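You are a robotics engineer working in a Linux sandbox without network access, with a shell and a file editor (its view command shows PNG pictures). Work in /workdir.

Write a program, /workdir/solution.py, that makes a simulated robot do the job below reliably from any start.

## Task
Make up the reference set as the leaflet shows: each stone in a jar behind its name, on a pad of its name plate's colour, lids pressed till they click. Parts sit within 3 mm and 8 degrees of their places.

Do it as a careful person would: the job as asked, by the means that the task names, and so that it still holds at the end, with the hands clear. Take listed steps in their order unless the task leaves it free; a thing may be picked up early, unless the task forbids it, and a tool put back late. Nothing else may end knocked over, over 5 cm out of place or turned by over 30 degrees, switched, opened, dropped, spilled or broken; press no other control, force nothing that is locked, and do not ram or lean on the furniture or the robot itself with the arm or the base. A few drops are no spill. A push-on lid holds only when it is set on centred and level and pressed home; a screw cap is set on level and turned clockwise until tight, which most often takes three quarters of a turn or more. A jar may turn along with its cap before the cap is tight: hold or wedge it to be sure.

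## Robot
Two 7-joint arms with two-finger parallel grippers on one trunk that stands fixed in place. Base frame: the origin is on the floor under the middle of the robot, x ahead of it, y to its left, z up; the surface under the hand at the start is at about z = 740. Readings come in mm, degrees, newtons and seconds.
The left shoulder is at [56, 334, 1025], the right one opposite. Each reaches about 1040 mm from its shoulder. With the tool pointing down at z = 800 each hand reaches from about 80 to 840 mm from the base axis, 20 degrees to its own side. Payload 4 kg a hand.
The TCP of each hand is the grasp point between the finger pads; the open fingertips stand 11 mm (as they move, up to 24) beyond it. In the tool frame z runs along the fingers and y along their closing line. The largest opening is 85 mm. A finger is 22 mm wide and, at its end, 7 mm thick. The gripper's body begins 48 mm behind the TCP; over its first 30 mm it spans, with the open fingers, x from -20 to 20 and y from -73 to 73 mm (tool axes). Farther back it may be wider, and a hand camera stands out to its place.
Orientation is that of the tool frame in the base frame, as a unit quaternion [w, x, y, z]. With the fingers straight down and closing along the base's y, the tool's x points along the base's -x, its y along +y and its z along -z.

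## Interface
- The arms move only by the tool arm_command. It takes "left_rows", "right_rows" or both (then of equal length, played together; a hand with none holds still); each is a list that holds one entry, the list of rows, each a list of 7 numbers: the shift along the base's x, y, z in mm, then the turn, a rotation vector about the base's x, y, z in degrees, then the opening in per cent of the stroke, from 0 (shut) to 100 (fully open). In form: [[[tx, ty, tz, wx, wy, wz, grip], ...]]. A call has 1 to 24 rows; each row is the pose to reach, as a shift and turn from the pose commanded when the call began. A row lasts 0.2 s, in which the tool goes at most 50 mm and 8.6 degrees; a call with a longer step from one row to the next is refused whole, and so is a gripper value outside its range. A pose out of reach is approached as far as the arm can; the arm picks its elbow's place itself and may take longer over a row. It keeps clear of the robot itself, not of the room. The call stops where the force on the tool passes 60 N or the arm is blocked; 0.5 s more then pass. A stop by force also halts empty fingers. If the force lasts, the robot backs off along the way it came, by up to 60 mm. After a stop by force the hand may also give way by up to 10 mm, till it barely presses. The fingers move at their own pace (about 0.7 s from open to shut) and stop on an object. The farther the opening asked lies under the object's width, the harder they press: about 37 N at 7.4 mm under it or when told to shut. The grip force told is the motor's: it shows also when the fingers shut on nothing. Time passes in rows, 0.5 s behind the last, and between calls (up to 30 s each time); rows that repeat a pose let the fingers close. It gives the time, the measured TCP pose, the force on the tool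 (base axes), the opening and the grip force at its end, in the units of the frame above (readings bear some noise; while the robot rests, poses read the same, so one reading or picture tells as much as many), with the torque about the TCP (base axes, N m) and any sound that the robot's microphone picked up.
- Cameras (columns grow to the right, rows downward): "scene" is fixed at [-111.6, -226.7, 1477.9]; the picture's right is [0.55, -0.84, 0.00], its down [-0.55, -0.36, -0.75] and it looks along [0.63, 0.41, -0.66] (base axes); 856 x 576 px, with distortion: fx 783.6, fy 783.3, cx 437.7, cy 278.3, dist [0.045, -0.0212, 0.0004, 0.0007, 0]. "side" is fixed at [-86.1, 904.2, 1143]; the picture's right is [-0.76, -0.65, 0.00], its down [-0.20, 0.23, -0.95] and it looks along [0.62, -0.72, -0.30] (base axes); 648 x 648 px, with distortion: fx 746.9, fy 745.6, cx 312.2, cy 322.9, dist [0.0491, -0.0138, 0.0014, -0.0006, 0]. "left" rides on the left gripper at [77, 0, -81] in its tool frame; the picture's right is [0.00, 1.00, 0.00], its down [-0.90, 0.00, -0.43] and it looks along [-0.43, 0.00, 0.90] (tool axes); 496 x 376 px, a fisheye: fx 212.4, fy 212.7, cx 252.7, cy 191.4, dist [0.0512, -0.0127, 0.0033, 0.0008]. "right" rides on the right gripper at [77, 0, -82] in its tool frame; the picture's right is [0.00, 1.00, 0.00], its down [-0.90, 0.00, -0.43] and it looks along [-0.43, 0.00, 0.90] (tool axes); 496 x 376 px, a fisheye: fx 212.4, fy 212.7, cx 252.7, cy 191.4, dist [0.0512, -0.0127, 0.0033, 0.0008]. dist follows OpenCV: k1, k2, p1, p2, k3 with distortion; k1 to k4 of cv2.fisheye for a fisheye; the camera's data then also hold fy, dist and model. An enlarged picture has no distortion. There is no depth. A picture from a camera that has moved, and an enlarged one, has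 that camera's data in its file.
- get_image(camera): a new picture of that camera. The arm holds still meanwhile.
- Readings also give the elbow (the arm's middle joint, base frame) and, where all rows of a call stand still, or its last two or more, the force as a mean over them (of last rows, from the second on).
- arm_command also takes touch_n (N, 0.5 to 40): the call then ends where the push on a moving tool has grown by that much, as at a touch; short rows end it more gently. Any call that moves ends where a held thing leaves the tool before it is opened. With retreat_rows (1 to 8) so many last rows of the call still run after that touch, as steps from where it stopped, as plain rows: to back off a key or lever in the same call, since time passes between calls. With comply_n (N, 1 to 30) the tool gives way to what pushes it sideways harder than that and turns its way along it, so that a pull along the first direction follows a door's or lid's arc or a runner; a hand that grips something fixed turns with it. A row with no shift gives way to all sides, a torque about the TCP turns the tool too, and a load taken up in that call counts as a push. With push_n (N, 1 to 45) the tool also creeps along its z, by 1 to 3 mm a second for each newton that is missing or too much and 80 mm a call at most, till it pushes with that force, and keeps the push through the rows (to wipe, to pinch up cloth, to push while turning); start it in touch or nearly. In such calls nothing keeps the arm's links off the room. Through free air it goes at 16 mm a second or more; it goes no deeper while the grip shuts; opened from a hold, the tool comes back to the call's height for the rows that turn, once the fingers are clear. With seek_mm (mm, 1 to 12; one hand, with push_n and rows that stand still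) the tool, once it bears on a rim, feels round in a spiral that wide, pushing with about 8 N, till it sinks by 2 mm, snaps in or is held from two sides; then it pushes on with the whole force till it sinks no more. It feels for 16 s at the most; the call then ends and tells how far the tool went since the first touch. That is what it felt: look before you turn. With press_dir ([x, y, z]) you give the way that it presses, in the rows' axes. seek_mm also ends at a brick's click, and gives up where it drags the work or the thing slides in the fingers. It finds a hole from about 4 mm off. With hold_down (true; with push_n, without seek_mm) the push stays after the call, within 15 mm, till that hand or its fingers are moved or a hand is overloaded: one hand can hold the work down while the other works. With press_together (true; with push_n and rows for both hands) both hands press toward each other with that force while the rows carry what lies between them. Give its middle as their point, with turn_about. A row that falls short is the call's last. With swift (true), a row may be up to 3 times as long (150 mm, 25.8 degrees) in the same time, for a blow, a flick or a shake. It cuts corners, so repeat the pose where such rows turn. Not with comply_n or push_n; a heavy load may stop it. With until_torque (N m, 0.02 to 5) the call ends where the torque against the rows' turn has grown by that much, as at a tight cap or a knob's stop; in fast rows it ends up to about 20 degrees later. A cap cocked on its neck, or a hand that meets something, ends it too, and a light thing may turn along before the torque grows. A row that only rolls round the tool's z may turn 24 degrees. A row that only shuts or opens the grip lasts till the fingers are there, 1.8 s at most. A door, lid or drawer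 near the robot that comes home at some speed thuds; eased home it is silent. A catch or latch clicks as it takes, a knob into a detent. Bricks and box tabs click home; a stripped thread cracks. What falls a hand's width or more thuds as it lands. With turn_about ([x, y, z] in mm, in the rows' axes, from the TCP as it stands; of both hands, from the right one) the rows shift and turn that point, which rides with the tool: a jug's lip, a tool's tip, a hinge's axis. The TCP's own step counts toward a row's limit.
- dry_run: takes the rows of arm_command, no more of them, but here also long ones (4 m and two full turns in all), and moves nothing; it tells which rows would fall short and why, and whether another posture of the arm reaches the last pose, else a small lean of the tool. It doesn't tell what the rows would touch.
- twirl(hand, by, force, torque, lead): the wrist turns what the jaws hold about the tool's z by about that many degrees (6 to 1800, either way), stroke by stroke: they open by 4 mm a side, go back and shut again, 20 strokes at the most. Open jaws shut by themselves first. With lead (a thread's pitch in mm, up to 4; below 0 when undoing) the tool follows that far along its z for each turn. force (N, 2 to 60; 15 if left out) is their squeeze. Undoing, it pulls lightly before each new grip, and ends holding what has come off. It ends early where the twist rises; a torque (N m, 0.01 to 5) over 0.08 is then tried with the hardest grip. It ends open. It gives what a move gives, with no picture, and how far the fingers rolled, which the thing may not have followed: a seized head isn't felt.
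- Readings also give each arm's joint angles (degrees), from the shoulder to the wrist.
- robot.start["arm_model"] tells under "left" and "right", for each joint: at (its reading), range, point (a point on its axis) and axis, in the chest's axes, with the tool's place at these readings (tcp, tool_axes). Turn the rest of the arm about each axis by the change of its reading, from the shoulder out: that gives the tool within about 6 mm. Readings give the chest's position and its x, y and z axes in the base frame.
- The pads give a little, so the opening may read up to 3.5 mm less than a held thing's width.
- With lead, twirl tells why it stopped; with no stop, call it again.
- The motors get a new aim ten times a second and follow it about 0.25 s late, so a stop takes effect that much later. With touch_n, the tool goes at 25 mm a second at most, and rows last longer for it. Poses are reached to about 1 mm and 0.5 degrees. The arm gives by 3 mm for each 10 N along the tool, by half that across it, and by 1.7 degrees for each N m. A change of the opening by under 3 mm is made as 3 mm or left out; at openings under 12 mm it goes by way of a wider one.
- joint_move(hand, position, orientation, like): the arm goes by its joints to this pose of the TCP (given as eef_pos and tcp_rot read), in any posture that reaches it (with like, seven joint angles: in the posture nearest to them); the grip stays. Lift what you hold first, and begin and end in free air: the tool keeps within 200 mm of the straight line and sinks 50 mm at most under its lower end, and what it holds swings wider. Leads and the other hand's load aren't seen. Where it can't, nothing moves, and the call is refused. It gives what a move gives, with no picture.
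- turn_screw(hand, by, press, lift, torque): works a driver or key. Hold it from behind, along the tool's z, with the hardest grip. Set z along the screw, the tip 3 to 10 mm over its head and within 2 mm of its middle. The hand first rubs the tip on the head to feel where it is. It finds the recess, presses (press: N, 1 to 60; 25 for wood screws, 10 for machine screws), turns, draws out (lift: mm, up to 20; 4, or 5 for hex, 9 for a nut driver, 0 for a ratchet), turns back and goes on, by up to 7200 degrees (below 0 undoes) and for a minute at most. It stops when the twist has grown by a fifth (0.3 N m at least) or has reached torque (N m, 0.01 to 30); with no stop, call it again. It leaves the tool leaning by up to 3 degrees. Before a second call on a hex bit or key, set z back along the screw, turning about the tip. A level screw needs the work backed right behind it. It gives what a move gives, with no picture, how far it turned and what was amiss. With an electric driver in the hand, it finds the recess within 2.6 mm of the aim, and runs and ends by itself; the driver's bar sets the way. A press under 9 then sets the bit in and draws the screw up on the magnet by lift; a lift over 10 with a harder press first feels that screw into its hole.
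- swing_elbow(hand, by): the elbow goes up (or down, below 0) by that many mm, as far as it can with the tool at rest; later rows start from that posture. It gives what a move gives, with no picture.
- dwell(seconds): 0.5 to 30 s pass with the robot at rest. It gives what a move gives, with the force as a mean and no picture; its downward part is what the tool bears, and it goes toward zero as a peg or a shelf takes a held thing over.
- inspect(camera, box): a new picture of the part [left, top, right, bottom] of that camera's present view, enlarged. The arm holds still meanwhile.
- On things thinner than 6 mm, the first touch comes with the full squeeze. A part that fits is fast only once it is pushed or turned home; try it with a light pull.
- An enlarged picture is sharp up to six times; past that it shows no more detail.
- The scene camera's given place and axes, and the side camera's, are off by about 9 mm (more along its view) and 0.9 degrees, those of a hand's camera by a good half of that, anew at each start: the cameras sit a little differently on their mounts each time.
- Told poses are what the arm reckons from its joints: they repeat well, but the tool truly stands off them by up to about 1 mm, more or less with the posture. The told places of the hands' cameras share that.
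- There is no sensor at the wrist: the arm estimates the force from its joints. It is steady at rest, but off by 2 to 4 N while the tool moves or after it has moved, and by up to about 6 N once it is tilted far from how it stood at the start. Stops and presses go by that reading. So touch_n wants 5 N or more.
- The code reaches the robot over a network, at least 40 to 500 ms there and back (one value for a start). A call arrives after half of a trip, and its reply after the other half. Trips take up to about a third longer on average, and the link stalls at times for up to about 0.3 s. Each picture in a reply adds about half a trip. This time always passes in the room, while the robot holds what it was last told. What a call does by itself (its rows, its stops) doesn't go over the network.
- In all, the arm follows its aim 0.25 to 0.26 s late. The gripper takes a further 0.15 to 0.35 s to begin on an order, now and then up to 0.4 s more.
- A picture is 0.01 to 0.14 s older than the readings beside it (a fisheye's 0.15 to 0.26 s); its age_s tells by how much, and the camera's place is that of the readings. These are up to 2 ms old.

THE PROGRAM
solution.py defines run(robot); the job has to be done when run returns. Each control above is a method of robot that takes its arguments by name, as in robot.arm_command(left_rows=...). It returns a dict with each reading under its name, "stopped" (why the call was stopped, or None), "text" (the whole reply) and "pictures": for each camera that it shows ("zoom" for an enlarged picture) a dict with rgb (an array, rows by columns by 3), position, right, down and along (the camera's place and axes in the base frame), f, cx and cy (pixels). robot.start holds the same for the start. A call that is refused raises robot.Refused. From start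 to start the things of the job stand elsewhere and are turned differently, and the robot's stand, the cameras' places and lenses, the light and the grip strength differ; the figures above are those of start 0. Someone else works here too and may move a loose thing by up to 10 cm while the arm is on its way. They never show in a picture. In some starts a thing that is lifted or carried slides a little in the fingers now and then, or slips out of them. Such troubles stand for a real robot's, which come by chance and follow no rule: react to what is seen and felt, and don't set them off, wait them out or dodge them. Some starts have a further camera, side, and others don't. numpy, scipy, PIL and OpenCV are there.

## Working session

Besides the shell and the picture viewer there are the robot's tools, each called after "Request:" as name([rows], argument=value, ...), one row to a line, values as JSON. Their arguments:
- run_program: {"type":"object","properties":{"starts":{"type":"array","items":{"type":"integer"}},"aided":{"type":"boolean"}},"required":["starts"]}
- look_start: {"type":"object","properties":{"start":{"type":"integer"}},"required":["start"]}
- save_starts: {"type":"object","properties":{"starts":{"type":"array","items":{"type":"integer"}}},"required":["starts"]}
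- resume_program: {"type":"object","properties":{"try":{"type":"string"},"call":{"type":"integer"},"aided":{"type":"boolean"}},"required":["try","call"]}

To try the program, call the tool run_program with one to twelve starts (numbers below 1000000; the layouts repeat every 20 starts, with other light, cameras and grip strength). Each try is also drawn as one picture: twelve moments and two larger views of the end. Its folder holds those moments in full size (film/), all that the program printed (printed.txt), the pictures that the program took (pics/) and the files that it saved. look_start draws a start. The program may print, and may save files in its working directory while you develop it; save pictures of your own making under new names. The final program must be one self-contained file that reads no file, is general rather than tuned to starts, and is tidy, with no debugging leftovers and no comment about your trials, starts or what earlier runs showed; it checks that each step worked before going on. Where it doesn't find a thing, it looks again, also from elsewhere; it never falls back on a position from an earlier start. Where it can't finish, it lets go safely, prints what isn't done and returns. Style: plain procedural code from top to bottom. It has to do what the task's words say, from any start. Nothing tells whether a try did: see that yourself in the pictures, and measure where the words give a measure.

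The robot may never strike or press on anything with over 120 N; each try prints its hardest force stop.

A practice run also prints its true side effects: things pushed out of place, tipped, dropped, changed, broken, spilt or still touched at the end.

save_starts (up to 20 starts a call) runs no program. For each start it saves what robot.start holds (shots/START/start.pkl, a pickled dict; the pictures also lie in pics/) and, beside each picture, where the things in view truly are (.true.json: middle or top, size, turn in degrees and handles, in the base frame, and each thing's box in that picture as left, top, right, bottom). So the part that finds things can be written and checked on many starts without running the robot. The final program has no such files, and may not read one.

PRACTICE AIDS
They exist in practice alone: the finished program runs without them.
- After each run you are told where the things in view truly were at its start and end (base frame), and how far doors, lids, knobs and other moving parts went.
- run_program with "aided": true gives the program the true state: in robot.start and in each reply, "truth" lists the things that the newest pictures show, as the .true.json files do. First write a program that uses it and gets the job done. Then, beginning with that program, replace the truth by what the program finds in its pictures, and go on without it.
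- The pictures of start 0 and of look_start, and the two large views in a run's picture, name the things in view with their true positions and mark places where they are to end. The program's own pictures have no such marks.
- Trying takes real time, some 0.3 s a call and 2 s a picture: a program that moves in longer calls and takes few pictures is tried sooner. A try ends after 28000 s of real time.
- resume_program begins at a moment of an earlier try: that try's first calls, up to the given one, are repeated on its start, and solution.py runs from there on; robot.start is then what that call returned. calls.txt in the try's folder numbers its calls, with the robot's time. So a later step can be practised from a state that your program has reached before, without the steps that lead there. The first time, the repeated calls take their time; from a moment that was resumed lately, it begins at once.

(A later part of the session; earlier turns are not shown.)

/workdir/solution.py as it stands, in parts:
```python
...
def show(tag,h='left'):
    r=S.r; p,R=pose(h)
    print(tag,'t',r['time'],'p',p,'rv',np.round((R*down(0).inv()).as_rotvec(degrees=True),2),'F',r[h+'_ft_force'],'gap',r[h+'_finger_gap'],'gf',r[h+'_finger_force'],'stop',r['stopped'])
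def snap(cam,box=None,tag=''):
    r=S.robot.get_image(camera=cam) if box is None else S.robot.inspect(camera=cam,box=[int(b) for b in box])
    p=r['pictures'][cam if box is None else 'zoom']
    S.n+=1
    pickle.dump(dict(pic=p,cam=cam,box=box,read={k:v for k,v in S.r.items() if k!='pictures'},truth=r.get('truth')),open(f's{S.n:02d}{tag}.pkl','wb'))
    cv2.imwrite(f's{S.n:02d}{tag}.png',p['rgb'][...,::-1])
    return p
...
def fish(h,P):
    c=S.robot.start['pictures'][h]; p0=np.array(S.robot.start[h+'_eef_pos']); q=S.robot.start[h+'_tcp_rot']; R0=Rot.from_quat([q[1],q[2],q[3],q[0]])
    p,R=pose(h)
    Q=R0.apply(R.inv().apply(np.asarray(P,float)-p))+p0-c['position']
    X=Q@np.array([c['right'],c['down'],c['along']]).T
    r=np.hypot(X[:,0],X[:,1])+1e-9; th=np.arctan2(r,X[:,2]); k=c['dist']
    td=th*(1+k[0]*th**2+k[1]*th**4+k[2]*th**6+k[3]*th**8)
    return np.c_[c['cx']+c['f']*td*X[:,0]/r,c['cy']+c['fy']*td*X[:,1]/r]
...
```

```bash
mkdir -p /workdir/src; cd /workdir/src; cat > p1_head.py <<'E'
"""Makes up the gemstone reference set in the leaflet's order: jars, pads, stones, lids.

Lengths are in mm and angles in degrees. A pose is [x, y, z, yaw, pitch, roll] of the TCP, with the
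fingers straight down at zero pitch and roll. Heights of parts are counted from the table.
"""
from types import SimpleNamespace

import cv2
import numpy as np
from scipy.optimize import least_squares
from scipy.spatial.transform import Rotation

HANDS = ('left', 'right')
SIDE = {'left': 1, 'right': -1}
SHOULDER = {'left': np.array([56., 334.]), 'right': np.array([56., -334.])}
PARKING = {'left': np.array([380., 560.]), 'right': np.array([350., -470.])}
FINGERS_DOWN = Rotation.from_euler('y', 180, degrees=True)
STROKE = 85.
# How far the fingertips stand beyond the TCP, against the opening.
TIP_REACH = ([0, 16, 32, 40, 45, 55, 70, 85], [24.2, 24.3, 23.4, 22.6, 22., 20.2, 16.4, 10.9])
HIGH = 290.

# The holder's frame: x runs from JADE to AGATE, y away from the name plates.
HOLDER_SIZE = (270., 90., 25.)
SLOT_X = (-99., -33., 33., 99.)
POCKET_Y, POCKET_RADIUS = 10., 20.5
PLATE_Y, PLATE_SIZE, PLATE_TOP = -29.07, (48., 15.), 25.75
PLATE_SHADE = (1, -1, 1, -1)
LEAFLET_WIDTH, LEAFLET_HEIGHT, LEAFLET_DEPTH, LEAFLET_SLOPE = 420., 265., 215., np.radians(61)

STEPS = (('jar',) * 4,
         ('white pad', 'black pad', 'white pad', 'black pad'),
         ('jade', 'amber', 'lapis', 'agate'),
         ('lid',) * 4)


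def part_kind(family, size, hold, squeeze, seat):
    """Size is length, width and height; hold and seat are heights of the fingertips and the underside."""
    return SimpleNamespace(family=family, length=size[0], width=size[1], height=size[2],
                           hold=hold, squeeze=squeeze, seat=seat)


KINDS = {'jar': part_kind('jar', (45, 45, 22), 11.5, 8, 16),
         'white pad': part_kind('pad', (32, 32, 22), 12, 8, 20),
         'black pad': part_kind('pad', (32, 32, 22), 12, 8, 20),
         'jade': part_kind('stone', (22, 17, 12), 1, 4, 38),
         'amber': part_kind('stone', (21, 19, 13), 1, 4, 38),
         'lapis': part_kind('stone', (20, 20, 11), 1, 4, 38),
         'agate': part_kind('stone', (22, 16, 12), 1, 4, 38),
         'lid': part_kind('lid', (46, 46, 24), 7, 8, 32)}

# All that the program has found out so far; begin() fills it.
world = SimpleNamespace()


class Setback(Exception):
    """A step didn't go as planned and has to be looked at again."""


# ---------------------------------------------------------------- geometry

def heading(yaw):
    return np.array([np.cos(np.radians(yaw)), np.sin(np.radians(yaw))])


def wrap(angle, period=360):
    return (angle + period / 2) % period - period / 2


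def distance(a, b):
    return float(np.hypot(a[0] - b[0], a[1] - b[1]))


def from_frame(points, frame):
    """Takes points from a level frame [x, y, yaw] to the base frame."""
    points = np.array(points, float)
    c, s = heading(frame[2])
    points[..., :2] = points[..., :2] @ np.array([[c, s], [-s, c]]) + frame[:2]
    return points


def into_frame(points, frame):
    points = np.array(points, float)
    c, s = heading(frame[2])
    points[..., :2] = (points[..., :2] - frame[:2]) @ np.array([[c, -s], [s, c]])
    return points


def slot_place(slot):
    return from_frame([SLOT_X[slot], POCKET_Y], world.holder)


def tip_reach(gap):
    return float(np.interp(gap, *TIP_REACH))


def attitude(pose):
    return Rotation.from_euler('ZYX', pose[3:], degrees=True) * FINGERS_DOWN


def pose_at(hand, place, height, yaw):
    return np.array([place[0], place[1], world.arms[hand].table + height, yaw, 0., 0.])

E
cat > p2_motion.py <<'E'

# ---------------------------------------------------------------- moving the arms

def reading(hand, name):
    return world.readings[f'{hand}_{name}']


def measured_pose(hand, near_yaw):
    w, x, y, z = reading(hand, 'tcp_rot')
    angles = (Rotation.from_quat([x, y, z, w]) * FINGERS_DOWN.inv()).as_euler('ZYX', degrees=True)
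    angles[0] = near_yaw + wrap(angles[0] - near_yaw)
    return np.r_[reading(hand, 'eef_pos'), angles]


def rows_for(hand, poses):
    arm = world.arms[hand]
    back = attitude(arm.aim).inv()
    rows = [np.r_[pose[:3] - arm.aim[:3], (attitude(pose) * back).as_rotvec(degrees=True), arm.grip].tolist()
            for pose in poses]
    return {f'{hand}_rows': [rows]}


def command(hand, poses, **options):
    """Plays the poses as one call and keeps track of where the arm is aiming afterwards."""
    arm = world.arms[hand]
    reply = world.robot.arm_command(**rows_for(hand, poses), **options)
    world.readings.update(reply)
    arm.pose = measured_pose(hand, (arm.aim[3] + poses[-1][3]) / 2)
    error = arm.pose - poses[-1]
    if reply['stopped'] or 'push_n' in options or np.abs(error).max() > 2:
        arm.aim = arm.pose.copy()
    else:
        arm.aim = poses[-1] + 0.2 * error
    return reply


def move(hand, goal, step=40., **options):
    """Goes to the pose in a straight line; returns why it was stopped, or None."""
    while True:
        start = world.arms[hand].aim
        span = goal - start
        count = int(np.ceil(max(np.linalg.norm(span[:3]) / step, np.linalg.norm(span[3:]) / 8, 1)))
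        poses = [start + span * (i + 1) / count for i in range(min(count, 20))]
        reply = command(hand, poses + poses[-1:] * 2, **options)
        if reply['stopped'] or count <= 20:
            return reply['stopped']
        if np.abs(world.arms[hand].pose - poses[-1]).max() > 10:
            return 'out of reach'


def go(hand, goal):
    """A move through free air, which has to arrive."""
    stopped = move(hand, goal)
    if stopped or np.abs(world.arms[hand].pose - goal).max() > 10:
        raise Setback(f'the {hand} hand did not get through: {stopped or "out of reach"}')


def at_height(hand, height):
    goal = world.arms[hand].aim.copy()
    goal[2] = world.arms[hand].table + height
    return goal


def height_of(hand):
    return world.arms[hand].pose[2] - world.arms[hand].table


def lower(hand, goal, force=6.):
    """Goes down gently till the goal or a touch; returns how far short of the goal it ended."""
    move(hand, goal, step=3., touch_n=force)
    return world.arms[hand].pose[2] - goal[2]


def set_gap(hand, gap):
    arm = world.arms[hand]
    arm.grip = float(np.clip(100 * gap / STROKE, 0, 100))
    command(hand, [arm.aim] * 3)
    return reading(hand, 'finger_gap')


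def azimuth(hand, place):
    dx, dy = place[:2] - SHOULDER[hand]
    return np.degrees(np.arctan2(dy, dx))


def wrist_yaws(hand, place, yaw, period):
    """All yaws equal to this one, up to the period, that the wrist can take at the place."""
    return [y for y in wrap(yaw, period) + np.arange(-360, 361, period)
            if 15 <= SIDE[hand] * (y - azimuth(hand, place)) <= 265]


def easy_yaw(hand, place):
    """The yaw nearest to straight ahead that the wrist can take at the place."""
    return SIDE[hand] * max(0., SIDE[hand] * azimuth(hand, place) + 15)


def reach_at(height):
    return np.sqrt(733. ** 2 - (height + 25) ** 2)


def reaches(hand, place):
    return distance(place, SHOULDER[hand]) < reach_at(90) and place[0] > 200


def pulled_in(hand, place, height):
    """The nearest place that the hand reaches with ease at this height."""
    span = place[:2] - SHOULDER[hand]
    return SHOULDER[hand] + span * min(1., (reach_at(height) - 15) / np.linalg.norm(span))


def hand_points(pose, gap):
    """Points on the outside of the fingers, the gripper, the wrist and the camera."""
    tip, half = tip_reach(gap), gap / 2
    outline = [(tip, half), (tip, half + 7), (tip - 18, half + 9), (tip - 34, half + 16), (-30, 58), (-48, 73)]
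    points = [(x, side * y, z) for z, y in outline for x in (-11, 0, 11) for side in (-1, 1)]
    points += [(x, y, z) for x in (-20, 20) for y in (-73, -35, 0, 35, 73) for z in (-48, -78)]
    points += [(x, y, z) for x in (58, 105) for y in (-20, 20) for z in (-68, -110)]
    points += [(*(radius * heading(a)), z) for a in range(0, 360, 30) for radius, z in ((50, -80), (65, -140))]
    points += [(110, y, -145) for y in (-45, 0, 45)]
    return attitude(pose).apply(points) + pose[:3]


def leaflet_room(points):
    """Least distance of the points, with z counted from the table, from the leaflet and its stand."""
    if world.leaflet is None:
        return np.inf
    back, along, up = into_frame(points, world.leaflet).T
    return np.max([up * np.cos(LEAFLET_SLOPE) - back * np.sin(LEAFLET_SLOPE), back - LEAFLET_DEPTH,
                   np.abs(along) - LEAFLET_WIDTH / 2, up - LEAFLET_HEIGHT], 0).min()


def room(points, apart_from=None):
    """Least distance of the points from all that stands on the table, but for one part or slot."""
    posts = [(part.place, part.radius, part.top) for part in world.parts if part is not apart_from]
    posts += [(slot_place(slot), 23, KINDS[STEPS[layers - 1][slot]].seat + KINDS[STEPS[layers - 1][slot]].height)
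              for slot, layers in enumerate(world.layers) if layers and slot != apart_from]
    rooms = [np.maximum(np.linalg.norm(points[:, :2] - place, axis=1) - radius, points[:, 2] - top).min()
             for place, radius, top in posts]
    if not isinstance(apart_from, int):
        x, y, z = into_frame(points, world.holder).T
        rooms.append(np.max([np.abs(x) - HOLDER_SIZE[0] / 2, np.abs(y) - HOLDER_SIZE[1] / 2,
                             z - HOLDER_SIZE[2]], 0).min())
    return min(rooms + [leaflet_room(points) - 8])


def yaw_room(hand, place, height, gap, yaw, apart_from):
    """Ranks a yaw by the room that it leaves round the hand, then by how little the wrist has to turn."""
    points = hand_points(np.array([place[0], place[1], height, yaw, 0, 0]), gap)
    return min(room(points, apart_from), 14.) - 0.005 * abs(yaw - world.arms[hand].aim[3])


def travel(hand, goal):
    """Rises, crosses over, round the leaflet if need be, and comes down to the goal."""
    arm = world.arms[hand]
    start, end = arm.aim.copy(), goal.copy()
    start[2] = end[2] = max(start[2], goal[2])
    if start[2] > arm.aim[2] + 3:
        start[:2] = pulled_in(hand, start, start[2] - arm.table)
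        if distance(start, arm.aim) > 1 and height_of(hand) < 85:
            go(hand, at_height(hand, 90))
    if end[2] > goal[2] + 3:
        end[:2] = pulled_in(hand, end, end[2] - arm.table)

    def room_on_way(a, b):
        return min(leaflet_room(hand_points(pose - [0, 0, arm.table, 0, 0, 0], STROKE * arm.grip / 100))
                   for pose in np.linspace(a, b, 25))

    way = [start, end]
    if world.leaflet is not None:
        enough = min(20, room_on_way(start, start) - 2, room_on_way(end, end) - 2)
        for back in (50, 100, 150, 200, 250):
            if room_on_way(*way[len(way) // 2 - 1:len(way) // 2 + 1]) > enough:
                break
            shift = np.r_[-back * heading(world.leaflet[2]), 0, 0, 0, 0]
            way = [start, start + shift, end + shift, end]
    for pose in way + [goal]:
        if np.abs(pose - arm.aim).max() > 0.5:
            go(hand, pose)


def park(hand):
    travel(hand, pose_at(hand, PARKING[hand], HIGH, easy_yaw(hand, PARKING[hand])))


def take_turn(hand):
    """Gets the other arm out of this one's way."""
    other = HANDS[1 - HANDS.index(hand)]
    if distance(world.arms[other].aim, PARKING[other]) > 10:
        park(other)

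E
cat > aid_task.py <<'E'

import pickle, time
LOG=open('log.txt','w')
def log(*a): print(round(world.readings['time'],1),*a,file=LOG,flush=True)
NAMES={'jar':'gem jar','white pad':'jar pad','black pad':'jar pad','lid':'jar lid'}
def begin(robot):
    world.robot, world.readings = robot, dict(robot.start)
    world.arms={}
    for hand in HANDS:
        pose=measured_pose(hand,0); picture=robot.start['pictures'][hand]
        back=attitude(pose).inv()
        world.arms[hand]=SimpleNamespace(aim=pose.copy(),pose=pose,grip=100.,table=740.,lens=picture,
            eye=back.apply(picture['position']-pose[:3]),axes=back.apply([picture[k] for k in('right','down','along')]))
    world.holder=world.leaflet=None; world.parts=[]; world.layers=[0]*4; world.n=0; world.T={}
def look(hand,centre,radius,tag,**meta):
    arm=world.arms[hand]
    ring=np.array([np.r_[centre[:2]+radius*heading(a),arm.table+centre[2]+dz] for a in range(0,360,20) for dz in(-13,13)])
    X=(attitude(arm.pose).inv().apply(ring-arm.pose[:3])-arm.eye)@arm.axes.T
    r=np.hypot(X[:,0],X[:,1])+1e-9; th=np.arctan2(r,X[:,2]); c=arm.lens; k=c['dist']
    td=th*(1+k[0]*th**2+k[1]*th**4+k[2]*th**6+k[3]*th**8)
    u=np.c_[c['cx']+c['f']*td*X[:,0]/r,c['cy']+c['fy']*td*X[:,1]/r]
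    size=np.array(c['rgb'].shape[1::-1])
    lo=np.clip(u.min(0),0,size-32); hi=np.clip(u.max(0),lo+32,size)
    rep=world.robot.inspect(camera=hand,box=[int(v) for v in np.r_[lo,hi]])
    p=rep['pictures']['zoom']; world.n+=1
    pickle.dump(dict(pic=p,hand=hand,pose=arm.pose.copy(),gap=reading(hand,'finger_gap'),truth=rep.get('truth'),tag=tag,centre=centre,layers=list(world.layers),**meta),open(f'v{world.n:03d}_{tag}.pkl','wb'))
    world.truth=rep.get('truth') or []
    return p
def tr(kind,c,r=150):
    name=NAMES.get(kind,kind)
    L=[t for t in world.truth if name in t['name'] and distance(t['centre'],c)<r]
    return min(L,key=lambda t:np.linalg.norm(np.array(t['centre'])[:len(c)]-c)) if L else None
def ts(t): return None if t is None else (t['centre'],t['yaw'],t['tilt'])
def upd_holder():
    t=tr('holder',[0,0],1e4)
    if t is None: return False
    h=np.array([*t['centre'][:2],t['yaw']],float)
    moved=world.holder is not None and distance(h,world.holder)>2.5
    if moved: log('HOLDER MOVED',world.holder,h)
    world.holder=h; return moved
def scan(hand,tag='scan'):
    arm=world.arms[hand]; h=height_of(hand)+81
    c=arm.pose[:2]+(0.13*h-77)*heading(arm.pose[3])
    return look(hand,np.r_[c,12],0.52*h,tag)
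def colour_of(p,t):
    X=(np.array(t['centre'])-p['position'])@np.array([p['right'],p['down'],p['along']]).T
    u,v=int(p['cx']+p['f']*X[0]/X[2]),int(p['cy']+p['f']*X[1]/X[2])
    if not(5<u<490 and 5<v<490): return None
    return 'white pad' if p['rgb'][v-4:v+5,u-4:u+5].mean()>75 else 'black pad'
def note_parts(p,hand):
    upd_holder()
    arm=world.arms[hand]
    for t in world.truth:
        n=t['name']; c=np.array(t['centre'][:2],float)
        if 'holder' in n or t['centre'][2]>760: continue
        if distance(c,p['position'])>215: continue
        kind={'gem jar':'jar','jar lid':'lid'}.get(n) or (colour_of(p,t) if 'pad' in n else n.split()[0])
        if kind is None: continue
        world.parts=[q for q in world.parts if distance(q.place,c)>15]+[SimpleNamespace(kind=kind,place=c,yaw=t['yaw'],radius=KINDS[kind].length/2,top=KINDS[kind].height)]
def survey():
    for hand,ys in (('right',(-250,-10)),('left',(480,230))):
        take_turn(hand)
        for x,y in ((470,ys[0]),(645,ys[0]),(645,ys[1]),(470,ys[1])):
            place=pulled_in(hand,np.array([x,y],float),HIGH)
            travel(hand,pose_at(hand,place,HIGH,easy_yaw(hand,place))); note_parts(scan(hand,'survey'),hand)
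def guess_leaflet():
    pads=[p.place for p in world.parts if 'pad' in p.kind]
    world.leaflet=np.array([max(p[0] for p in pads)+35,np.mean([p[1] for p in pads])-60,0.])
def calibrate(hand):
    take_turn(hand); arm=world.arms[hand]
    az=azimuth(hand,world.holder)
    for turn,height in ((20,200),(20,110),(100,110),(100,200),(180,200),(180,110),(260,110),(260,200)):
        yaw=az+SIDE[hand]*turn
        place=pulled_in(hand,world.holder[:2]+(30 if height<150 else 0)*heading(yaw),height)
        while leaflet_room(hand_points(np.r_[place,height,yaw,0,0],85))<30: place=place-[10,0]
        travel(hand,pose_at(hand,place,height,yaw)); look(hand,np.r_[world.holder[:2],25],140,'cal'); upd_holder()
def txt(r): return [l[:130] for l in r['text'].split('\n') if not l.startswith(('left_','right_','chest','time'))]
def st(hand): return world.arms[hand].pose.round(1),reading(hand,'finger_gap'),reading(hand,'finger_force'),reading(hand,'ft_force')
def job(kind,slot):
    K=KINDS[kind]
    c=[p for p in world.parts if p.kind==kind]
    if not c: log('none',kind); return False
    opts=[(distance(p.place,slot_place(slot))+(300 if h=='right' else 0),h,p) for p in c for h in HANDS if reaches(h,p.place) and reaches(h,slot_place(slot))]
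    if not opts: log('unreachable',kind); return False
    _,hand,part=min(opts,key=lambda o:o[0]); take_turn(hand); arm=world.arms[hand]
    log('==',kind,slot,hand,part.place)
    gap=K.width+(14 if K.family!='stone' else 11); z=K.hold+tip_reach(K.width)
    def yaw_for(place,height,gap,yaw0,period,apart):
        return max(wrist_yaws(hand,place,yaw0,period),key=lambda y:yaw_room(hand,place,height,gap,y,apart))
    period=180 if K.length!=K.width else 10
    yaw=yaw_for(part.place,z,gap,part.yaw,period,part)
    arm.grip=100.
    travel(hand,pose_at(hand,pulled_in(hand,part.place,190),190,yaw)); p=scan(hand)
    t=tr(kind,part.place,120)
    if t is None or distance(t['centre'],part.place)>3 or t['tilt']>5 and t['tilt']<175:
        log('PART MOVED',ts(t)); world.parts.remove(part); note_parts(p,hand); return None
    arm.grip=100*gap/STROKE
    travel(hand,pose_at(hand,part.place,90,yaw)); look(hand,np.r_[part.place,K.height/2],K.length/2+14,'close',kind=kind)
    t=tr(kind,part.place,120)
    if t is None or distance(t['centre'],part.place)>3: log('PART MOVED 2',ts(t)); return None
    go(hand,pose_at(hand,part.place,K.height+8+tip_reach(gap),yaw))
    short=lower(hand,pose_at(hand,part.place,z,yaw))
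    g=set_gap(hand,K.width-K.squeeze); log('grip',short.round(1),st(hand))
    world.parts.remove(part)
    top=max([25]+[KINDS[STEPS[l-1][s]].seat+KINDS[STEPS[l-1][s]].height for s,l in enumerate(world.layers) if l])
    carry=top+12+z
    def held(tag):
        look(hand,np.r_[arm.pose[:2],height_of(hand)-z+K.height/2],K.length/2+12,tag,kind=kind,slot=slot)
        t=tr(kind,arm.pose[:3]-[0,0,z-K.height/2],1000)
        if t: log(tag,'in hand',into_frame(np.array(t['centre'])-[0,0,arm.pose[2]-z+K.height/2],arm.pose[[0,1,3]]).round(1),'yaw',round(wrap(t['yaw']-arm.pose[3]),1),'tilt',t['tilt'],st(hand)[1:3])
        else: log(tag,'not seen')
    try:
        go(hand,at_height(hand,carry)); held('lifted')
        while True:
            s=slot_place(slot); yaw=yaw_for(s,K.seat+z,K.width+8,world.holder[2],period,slot)
            travel(hand,pose_at(hand,s,carry,yaw))
            look(hand,np.r_[s,25],95,'holder',kind=kind,slot=slot)
            if not upd_holder(): break
        held('held')
    except Setback as e:
        log('SETBACK',e,st(hand),txt(world.readings)); upd(hand); return None
    s=slot_place(slot)
    entry={'jar':25,'pad':38,'stone':43,'lid':38}[K.family]
    go(hand,pose_at(hand,s,entry+4+z,yaw))
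    end={'jar':K.seat+z-2,'pad':38+tip_reach(26)-2,'stone':42+tip_reach(K.width)-1.5,'lid':K.seat+z-1}[K.family]
    short=lower(hand,pose_at(hand,s,end,yaw)); log('lower short',short.round(1),'err',(arm.pose[:2]-s).round(1),st(hand),txt(world.readings))
    if short>5 and K.family in('jar','lid'):
        r=command(hand,[arm.aim]*2,push_n=8,seek_mm=3); log('seek',round(height_of(hand)-end,1),st(hand),txt(r))
    if K.family=='lid':
        for f in (15,25,35,45):
            r=command(hand,[arm.aim]*4,push_n=f); log('press',f,round(height_of(hand)-end,1),st(hand),txt(r))
            if 'snap' in r['text']: break
        move(hand,at_height(hand,height_of(hand)+f*.25))
    set_gap(hand,K.width+8); arm.grip=100*60/85
    if K.family!='lid': arm.grip=100*(K.width+8)/85
    go(hand,at_height(hand,110)); set_gap(hand,70)
    world.layers[slot]+=1
    look(hand,np.r_[s,K.seat+K.height/2],45,'done',kind=kind,slot=slot); t=tr(kind,np.r_[s,740+K.seat+K.height/2],1000)
    log('done',ts(t),t and into_frame(t['centre'],np.r_[s,world.holder[2]]).round(1),t and wrap(t['yaw']-world.holder[2],180))
    return True
def upd(hand):
    set_gap(hand,85); world.readings.update(world.robot.dwell(seconds=3))
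    p=world.arms[hand].aim; travel(hand,pose_at(hand,pulled_in(hand,p,220),220,p[3])); q=scan(hand,'lost')
    log('after loss',[(t['name'],ts(t)) for t in world.truth if t['tilt']>1 or distance(t['centre'],p)<80]); note_parts(q,hand)
def run(robot):
    begin(robot); t0=time.time()
    survey(); guess_leaflet()
    for hand in ('right','left'): calibrate(hand)
    for step in STEPS:
        for slot,kind in enumerate(step):
            if world.layers[slot]!=STEPS.index(step): continue
            for k in range(3):
                try: r=job(kind,slot)
                except Setback as e:
                    log('SETBACK outer',e); r=None
                    for h in HANDS: set_gap(h,60); move(h,at_height(h,max(height_of(h),120)))
                if r is not None: break
    log('end',world.layers,time.time()-t0); print(world.layers)
E
cat p1_head.py p2_motion.py aid_task.py > ../solution.py; python3 -m py_compile ../solution.py
```

```text
(no output)
```

Request:
run_program(starts=[1,2], aided=true)

```text
start 1: the program crashed; ended at 99 s after 74 calls; force stops 0; side effects: ref jar is still touched; picture: runs/008_start1/film.png
truly, at the start (base frame, mm): jar holder middle [494.0, 128.0, 752.0], turned 159.0 degrees; gem jar middle [456.0, 316.0, 751.0], turned -118.0 degrees; jar pad middle [599.0, 284.0, 751.0], turned -92.0 degrees; jade stone middle [633.0, -81.0, 746.0], turned -156.0 degrees; gem jar middle [549.0, 378.0, 751.0], turned -112.0 degrees; jar pad middle [681.0, 273.0, 751.0], turned 16.0 degrees; amber stone middle [424.0, -10.0, 746.0], turned -76.0 degrees; gem jar middle [624.0, 385.0, 751.0], turned -117.0 degrees; jar pad middle [698.0, 84.0, 751.0], turned -105.0 degrees; lapis stone middle [623.0, -38.0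, 745.0], turned 151.0 degrees; gem jar middle [573.0, 501.0, 751.0], turned -97.0 degrees; jar pad middle [700.0, 139.0, 751.0], turned 15.0 degrees; agate stone middle [485.0, -40.0, 746.0], turned 38.0 degrees; jar lid middle [477.0, -155.0, 752.0], turned -113.0 degrees; jar lid middle [605.0, -163.0, 752.0], turned -75.0 degrees; jar lid middle [717.0, -100.0, 752.0], turned -110.0 degrees
truly, at the end (base frame, mm): jar holder middle [494.0, 128.0, 752.0], turned 159.0 degrees; gem jar middle [457.0, 316.0, 751.0], turned -118.0 degrees; jar pad middle [599.0, 284.0, 751.0], turned -92.0 degrees; jade stone middle [633.0, -81.0, 746.0], turned -156.0 degrees; gem jar middle [549.0, 378.0, 751.0], turned -112.0 degrees; jar pad middle [681.0, 273.0, 751.0], turned 16.0 degrees; amber stone middle [424.0, -10.0, 746.0], turned -76.0 degrees; gem jar middle [624.0, 385.0, 751.0], turned -117.0 degrees; jar pad middle [698.0, 84.0, 751.0], turned -105.0 degrees; lapis stone middle [623.0, -38.0, 745.0], turned 151.0 degrees; gem jar middle [573.0, 501.0, 751.0], turned -97.0 degrees; jar pad middle [700.0, 139.0, 751.0], turned 15.0 degrees; agate stone middle [485.0, -40.0, 746.0], turned 38.0 degrees; jar lid middle [477.0, -155.0, 752.0], turned -113.0 degrees; jar lid middle [605.0, -163.0, 752.0], turned -75.0 degrees; jar lid middle [717.0, -100.0, 752.0], turned -110.0 degrees
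Traceback (most recent call last):
  File "solution.py", line 446, in run
    try: r=job(kind,slot)
           ~~~^^^^^^^^^^^
  File "solution.py", line 397, in job
    world.parts.remove(part)
    ~~~~~~~~~~~~~~~~~~^^^^^^
ValueError: The truth value of an array with more than one element is ambiguous. Use a.any() or a.all()

start 2: the program crashed; ended at 140 s after 93 calls; force stops 0; side effects: ref jar is still touched; picture: runs/008_start2/film.png
truly, at the start (base frame, mm): jar holder middle [529.0, 70.0, 752.0], turned -85.0 degrees; gem jar middle [491.0, 278.0, 751.0], turned -69.0 degrees; jar pad middle [623.0, 115.0, 751.0], turned 49.0 degrees; jade stone middle [536.0, -213.0, 746.0], turned -120.0 degrees; gem jar middle [393.0, 288.0, 751.0], turned -92.0 degrees; jar pad middle [644.0, 171.0, 751.0], turned -102.0 degrees; amber stone middle [533.0, -158.0, 746.0], turned -82.0 degrees; gem jar middle [579.0, 277.0, 751.0], turned 147.0 degrees; jar pad middle [642.0, -52.0, 751.0], turned -99.0 degrees; lapis stone middle [430.0, -35.0, 745.0], turned -14.0 degrees; gem jar middle [544.0, 371.0, 751.0], turned -126.0 degrees; jar pad middle [621.0, 57.0, 751.0], turned -92.0 degrees; agate stone middle [561.0, -121.0, 746.0], turned 6.0 degrees; jar lid middle [420.0, -118.0, 752.0], turned -113.0 degrees; jar lid middle [575.0, -289.0, 752.0], turned -109.0 degrees; jar lid middle [622.0, -198.0, 752.0], turned -79.0 degrees
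truly, at the end (base frame, mm): jar holder middle [529.0, 70.0, 752.0], turned -85.0 degrees; gem jar middle [531.0, 170.0, 767.0], turned -65.0 degrees; jar pad middle [623.0, 115.0, 751.0], turned 49.0 degrees; jade stone middle [536.0, -213.0, 746.0], turned -120.0 degrees; gem jar middle [393.0, 288.0, 751.0], turned -92.0 degrees; jar pad middle [644.0, 171.0, 751.0], turned -102.0 degrees; amber stone middle [533.0, -158.0, 746.0], turned -82.0 degrees; gem jar middle [579.0, 277.0, 751.0], turned 147.0 degrees; jar pad middle [642.0, -52.0, 751.0], turned -99.0 degrees; lapis stone middle [430.0, -35.0, 745.0], turned -14.0 degrees; gem jar middle [544.0, 371.0, 751.0], turned -126.0 degrees; jar pad middle [621.0, 57.0, 751.0], turned -92.0 degrees; agate stone middle [561.0, -121.0, 746.0], turned 6.0 degrees; jar lid middle [420.0, -118.0, 752.0], turned -113.0 degrees; jar lid middle [575.0, -289.0, 752.0], turned -109.0 degrees; jar lid middle [622.0, -198.0, 752.0], turned -79.0 degrees
Traceback (most recent call last):
  File "solution.py", line 446, in run
    try: r=job(kind,slot)
           ~~~^^^^^^^^^^^
  File "solution.py", line 397, in job
    world.parts.remove(part)
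    ~~~~~~~~~~~~~~~~~~^^^^^^
ValueError: The truth value of an array with more than one element is ambiguous. Use a.any() or a.all()
```

```bash
cd /workdir/src; sed -i 's/world.parts.remove(part)/world.parts=[q for q in world.parts if q is not part]/' aid_task.py; cat p1_head.py p2_motion.py aid_task.py > ../solution.py; cat ../runs/008_start2/log.txt
```

```text
102.7 == jar 0 left [491. 278.]
115.1 grip 0.0 (array([ 4.909e+02,  2.775e+02,  7.737e+02,  2.311e+02, -1.000e-01,
       -0.000e+00]), 44.8, 25.2, [-2.3, -1.2, 1.1])
116.5 lifted in hand [-0.5 -0.4  0. ] yaw 59.9 tilt 0 (44.8, 24.9)
118.6 held in hand [-1.3 -0.4  0.5] yaw 60.0 tilt 0 (44.8, 25.0)
123.0 lower short 1.9 err [ 0.2 -0.1] (array([ 5.305e+02,  1.694e+02,  7.894e+02,  2.350e+02, -1.000e-01,
       -1.000e-01]), 44.8, 24.5, [-1.6, 0.7, 3.4]) ["left joints allow a turn about the tool's z of: [300.0, -150.0]", "stopped in row 8 (left hand): the force on the tool changed by as much as was asked; the commanded pose now lies on the row's line"]
128.1 done ([531.0, 170.0, 767.0], -65.0, 0) [-4.00e-01  7.00e-01  7.67e+02] 20.0
128.1 == jar 1 left [579. 277.]
140.1 grip 0.2 (array([579.2, 276.5, 774. , 237. ,   0. ,   0. ]), 45.2, 25.5, [-2.1, 1.0, 2.5])
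```

Request:
run_program(starts=[1,2,4,5], aided=true)

```text
start 1: the program ran to its end; ended at 465 s after 366 calls; force stops 0; side effects: none; picture: runs/009_start1/film.png
truly, at the start (base frame, mm): jar holder middle [494.0, 128.0, 752.0], turned 159.0 degrees; gem jar middle [456.0, 316.0, 751.0], turned -118.0 degrees; jar pad middle [599.0, 284.0, 751.0], turned -92.0 degrees; jade stone middle [633.0, -81.0, 746.0], turned -156.0 degrees; gem jar middle [549.0, 378.0, 751.0], turned -112.0 degrees; jar pad middle [681.0, 273.0, 751.0], turned 16.0 degrees; amber stone middle [424.0, -10.0, 746.0], turned -76.0 degrees; gem jar middle [624.0, 385.0, 751.0], turned -117.0 degrees; jar pad middle [698.0, 84.0, 751.0], turned -105.0 degrees; lapis stone middle [623.0, -38.0, 745.0], turned 151.0 degrees; gem jar middle [573.0, 501.0, 751.0], turned -97.0 degrees; jar pad middle [700.0, 139.0, 751.0], turned 15.0 degrees; agate stone middle [485.0, -40.0, 746.0], turned 38.0 degrees; jar lid middle [477.0, -155.0, 752.0], turned -113.0 degrees; jar lid middle [605.0, -163.0, 752.0], turned -75.0 degrees; jar lid middle [717.0, -100.0, 752.0], turned -110.0 degrees
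truly, at the end (base frame, mm): jar holder middle [494.0, 128.0, 752.0], turned 159.0 degrees; gem jar middle [583.0, 83.0, 767.0], turned -123.0 degrees; jar pad middle [460.0, 131.0, 771.0], turned -89.0 degrees; jade stone middle [584.0, 82.0, 784.0], turned -20.0 degrees; gem jar middle [521.0, 108.0, 767.0], turned -137.0 degrees; jar pad middle [398.0, 154.0, 771.0], turned 18.0 degrees; amber stone middle [522.0, 107.0, 784.0], turned -17.0 degrees; gem jar middle [460.0, 131.0, 767.0], turned -121.0 degrees; jar pad middle [583.0, 83.0, 771.0], turned -105.0 degrees; lapis stone middle [459.0, 132.0, 783.0], turned 143.0 degrees; gem jar middle [398.0, 155.0, 767.0], turned -102.0 degrees; jar pad middle [521.0, 108.0, 771.0], turned 24.0 degrees; agate stone middle [399.0, 154.0, 784.0], turned -20.0 degrees; jar lid middle [583.0, 83.0, 784.0], turned -111.0 degrees; jar lid middle [521.0, 108.0, 784.0], turned -65.0 degrees; jar lid middle [460.0, 131.0, 784.0], turned -72.0 degrees
[4, 4, 4, 3]

start 2: the program ran to its end; ended at 548 s after 366 calls; force stops 0; side effects: none; picture: runs/009_start2/film.png
truly, at the start (base frame, mm): jar holder middle [529.0, 70.0, 752.0], turned -85.0 degrees; gem jar middle [491.0, 278.0, 751.0], turned -69.0 degrees; jar pad middle [623.0, 115.0, 751.0], turned 49.0 degrees; jade stone middle [536.0, -213.0, 746.0], turned -120.0 degrees; gem jar middle [393.0, 288.0, 751.0], turned -92.0 degrees; jar pad middle [644.0, 171.0, 751.0], turned -102.0 degrees; amber stone middle [533.0, -158.0, 746.0], turned -82.0 degrees; gem jar middle [579.0, 277.0, 751.0], turned 147.0 degrees; jar pad middle [642.0, -52.0, 751.0], turned -99.0 degrees; lapis stone middle [430.0, -35.0, 745.0], turned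 -14.0 degrees; gem jar middle [544.0, 371.0, 751.0], turned -126.0 degrees; jar pad middle [621.0, 57.0, 751.0], turned -92.0 degrees; agate stone middle [561.0, -121.0, 746.0], turned 6.0 degrees; jar lid middle [420.0, -118.0, 752.0], turned -113.0 degrees; jar lid middle [575.0, -289.0, 752.0], turned -109.0 degrees; jar lid middle [622.0, -198.0, 752.0], turned -79.0 degrees
truly, at the end (base frame, mm): jar holder middle [529.0, 70.0, 752.0], turned -85.0 degrees; gem jar middle [531.0, 170.0, 767.0], turned -67.0 degrees; jar pad middle [531.0, 169.0, 771.0], turned 42.0 degrees; jade stone middle [531.0, 169.0, 784.0], turned -88.0 degrees; gem jar middle [542.0, 38.0, 767.0], turned 165.0 degrees; jar pad middle [547.0, -27.0, 771.0], turned -104.0 degrees; amber stone middle [537.0, 104.0, 784.0], turned -85.0 degrees; gem jar middle [537.0, 104.0, 767.0], turned 145.0 degrees; jar pad middle [542.0, 38.0, 771.0], turned -105.0 degrees; lapis stone middle [542.0, 38.0, 783.0], turned -11.0 degrees; gem jar middle [548.0, -28.0, 767.0], turned -124.0 degrees; jar pad middle [537.0, 104.0, 771.0], turned -99.0 degrees; agate stone middle [548.0, -27.0, 784.0], turned 95.0 degrees; jar lid middle [531.0, 170.0, 784.0], turned -119.0 degrees; jar lid middle [536.0, 105.0, 807.0], turned -104.0 degrees; jar lid middle [537.0, 104.0, 784.0], turned -85.0 degrees
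[4, 3, 3, 3]

start 4: the program ran to its end; ended at 607 s after 362 calls; force stops 0; side effects: none; picture: runs/009_start4/film.png
truly, at the start (base frame, mm): jar holder middle [460.0, 192.0, 752.0], turned 13.0 degrees; gem jar middle [510.0, 338.0, 751.0], turned -82.0 degrees; jar pad middle [645.0, 162.0, 751.0], turned -175.0 degrees; jade stone middle [638.0, -80.0, 746.0], turned -113.0 degrees; gem jar middle [465.0, 441.0, 751.0], turned -72.0 degrees; jar pad middle [650.0, 268.0, 751.0], turned -33.0 degrees; amber stone middle [508.0, 52.0, 746.0], turned -66.0 degrees; gem jar middle [662.0, 342.0, 751.0], turned -74.0 degrees; jar pad middle [675.0, 21.0, 751.0], turned 25.0 degrees; lapis stone middle [465.0, -51.0, 745.0], turned -56.0 degrees; gem jar middle [655.0, 445.0, 751.0], turned -114.0 degrees; jar pad middle [675.0, 89.0, 751.0], turned -101.0 degrees; agate stone middle [594.0, -35.0, 746.0], turned 18.0 degrees; jar lid middle [494.0, -173.0, 752.0], turned -81.0 degrees; jar lid middle [617.0, -204.0, 752.0], turned -73.0 degrees; jar lid middle [695.0, -159.0, 752.0], turned -102.0 degrees
truly, at the end (base frame, mm): jar holder middle [460.0, 192.0, 752.0], turned 13.0 degrees; gem jar middle [362.0, 179.0, 767.0], turned -88.0 degrees; jar pad middle [362.0, 179.0, 771.0], turned 180.0 degrees; jade stone middle [362.0, 179.0, 784.0], turned -178.0 degrees; gem jar middle [426.0, 194.0, 767.0], turned -67.0 degrees; jar pad middle [426.0, 195.0, 771.0], turned -39.0 degrees; amber stone middle [426.0, 194.0, 784.0], turned 13.0 degrees; gem jar middle [491.0, 210.0, 767.0], turned -77.0 degrees; jar pad middle [491.0, 209.0, 771.0], turned 22.0 degrees; lapis stone middle [490.0, 209.0, 783.0], turned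 -61.0 degrees; gem jar middle [555.0, 223.0, 767.0], turned -117.0 degrees; jar pad middle [555.0, 224.0, 771.0], turned -98.0 degrees; agate stone middle [555.0, 224.0, 784.0], turned 13.0 degrees; jar lid middle [362.0, 179.0, 784.0], turned -77.0 degrees; jar lid middle [426.0, 194.0, 784.0], turned -58.0 degrees; jar lid middle [426.0, 194.0, 807.0], turned -122.0 degrees
[4, 3, 3, 3]

start 5: the program ran to its end; ended at 545 s after 370 calls; force stops 0; side effects: none; picture: runs/009_start5/film.png
truly, at the start (base frame, mm): jar holder middle [483.0, 92.0, 752.0], turned 167.0 degrees; gem jar middle [554.0, 257.0, 751.0], turned 22.0 degrees; jar pad middle [617.0, 245.0, 751.0], turned -90.0 degrees; jade stone middle [624.0, -145.0, 746.0], turned -89.0 degrees; gem jar middle [476.0, 350.0, 751.0], turned -90.0 degrees; jar pad middle [679.0, 187.0, 751.0], turned -99.0 degrees; amber stone middle [580.0, -46.0, 746.0], turned -57.0 degrees; gem jar middle [558.0, 343.0, 751.0], turned 177.0 degrees; jar pad middle [671.0, 29.0, 751.0], turned -100.0 degrees; lapis stone middle [582.0, -94.0, 745.0], turned -28.0 degrees; gem jar middle [678.0, 401.0, 751.0], turned -87.0 degrees; jar pad middle [669.0, 85.0, 751.0], turned 154.0 degrees; agate stone middle [535.0, -20.0, 746.0], turned -27.0 degrees; jar lid middle [474.0, -114.0, 752.0], turned -91.0 degrees; jar lid middle [556.0, -244.0, 752.0], turned -81.0 degrees; jar lid middle [699.0, -133.0, 752.0], turned -111.0 degrees
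truly, at the end (base frame, mm): jar holder middle [483.0, 92.0, 752.0], turned 167.0 degrees; gem jar middle [578.0, 59.0, 767.0], turned 17.0 degrees; jar pad middle [449.0, 90.0, 771.0], turned -90.0 degrees; jade stone middle [578.0, 60.0, 784.0], turned -13.0 degrees; gem jar middle [449.0, 90.0, 767.0], turned -93.0 degrees; jar pad middle [385.0, 105.0, 771.0], turned -102.0 degrees; amber stone middle [514.0, 75.0, 784.0], turned -13.0 degrees; gem jar middle [514.0, 75.0, 767.0], turned 167.0 degrees; jar pad middle [578.0, 59.0, 771.0], turned -108.0 degrees; lapis stone middle [450.0, 90.0, 783.0], turned -39.0 degrees; gem jar middle [385.0, 104.0, 767.0], turned -82.0 degrees; jar pad middle [514.0, 75.0, 771.0], turned 161.0 degrees; agate stone middle [385.0, 104.0, 784.0], turned -12.0 degrees; jar lid middle [578.0, 59.0, 784.0], turned -93.0 degrees; jar lid middle [449.0, 90.0, 784.0], turned -82.0 degrees; jar lid middle [514.0, 75.0, 784.0], turned -112.0 degrees
[4, 4, 3, 3]
```

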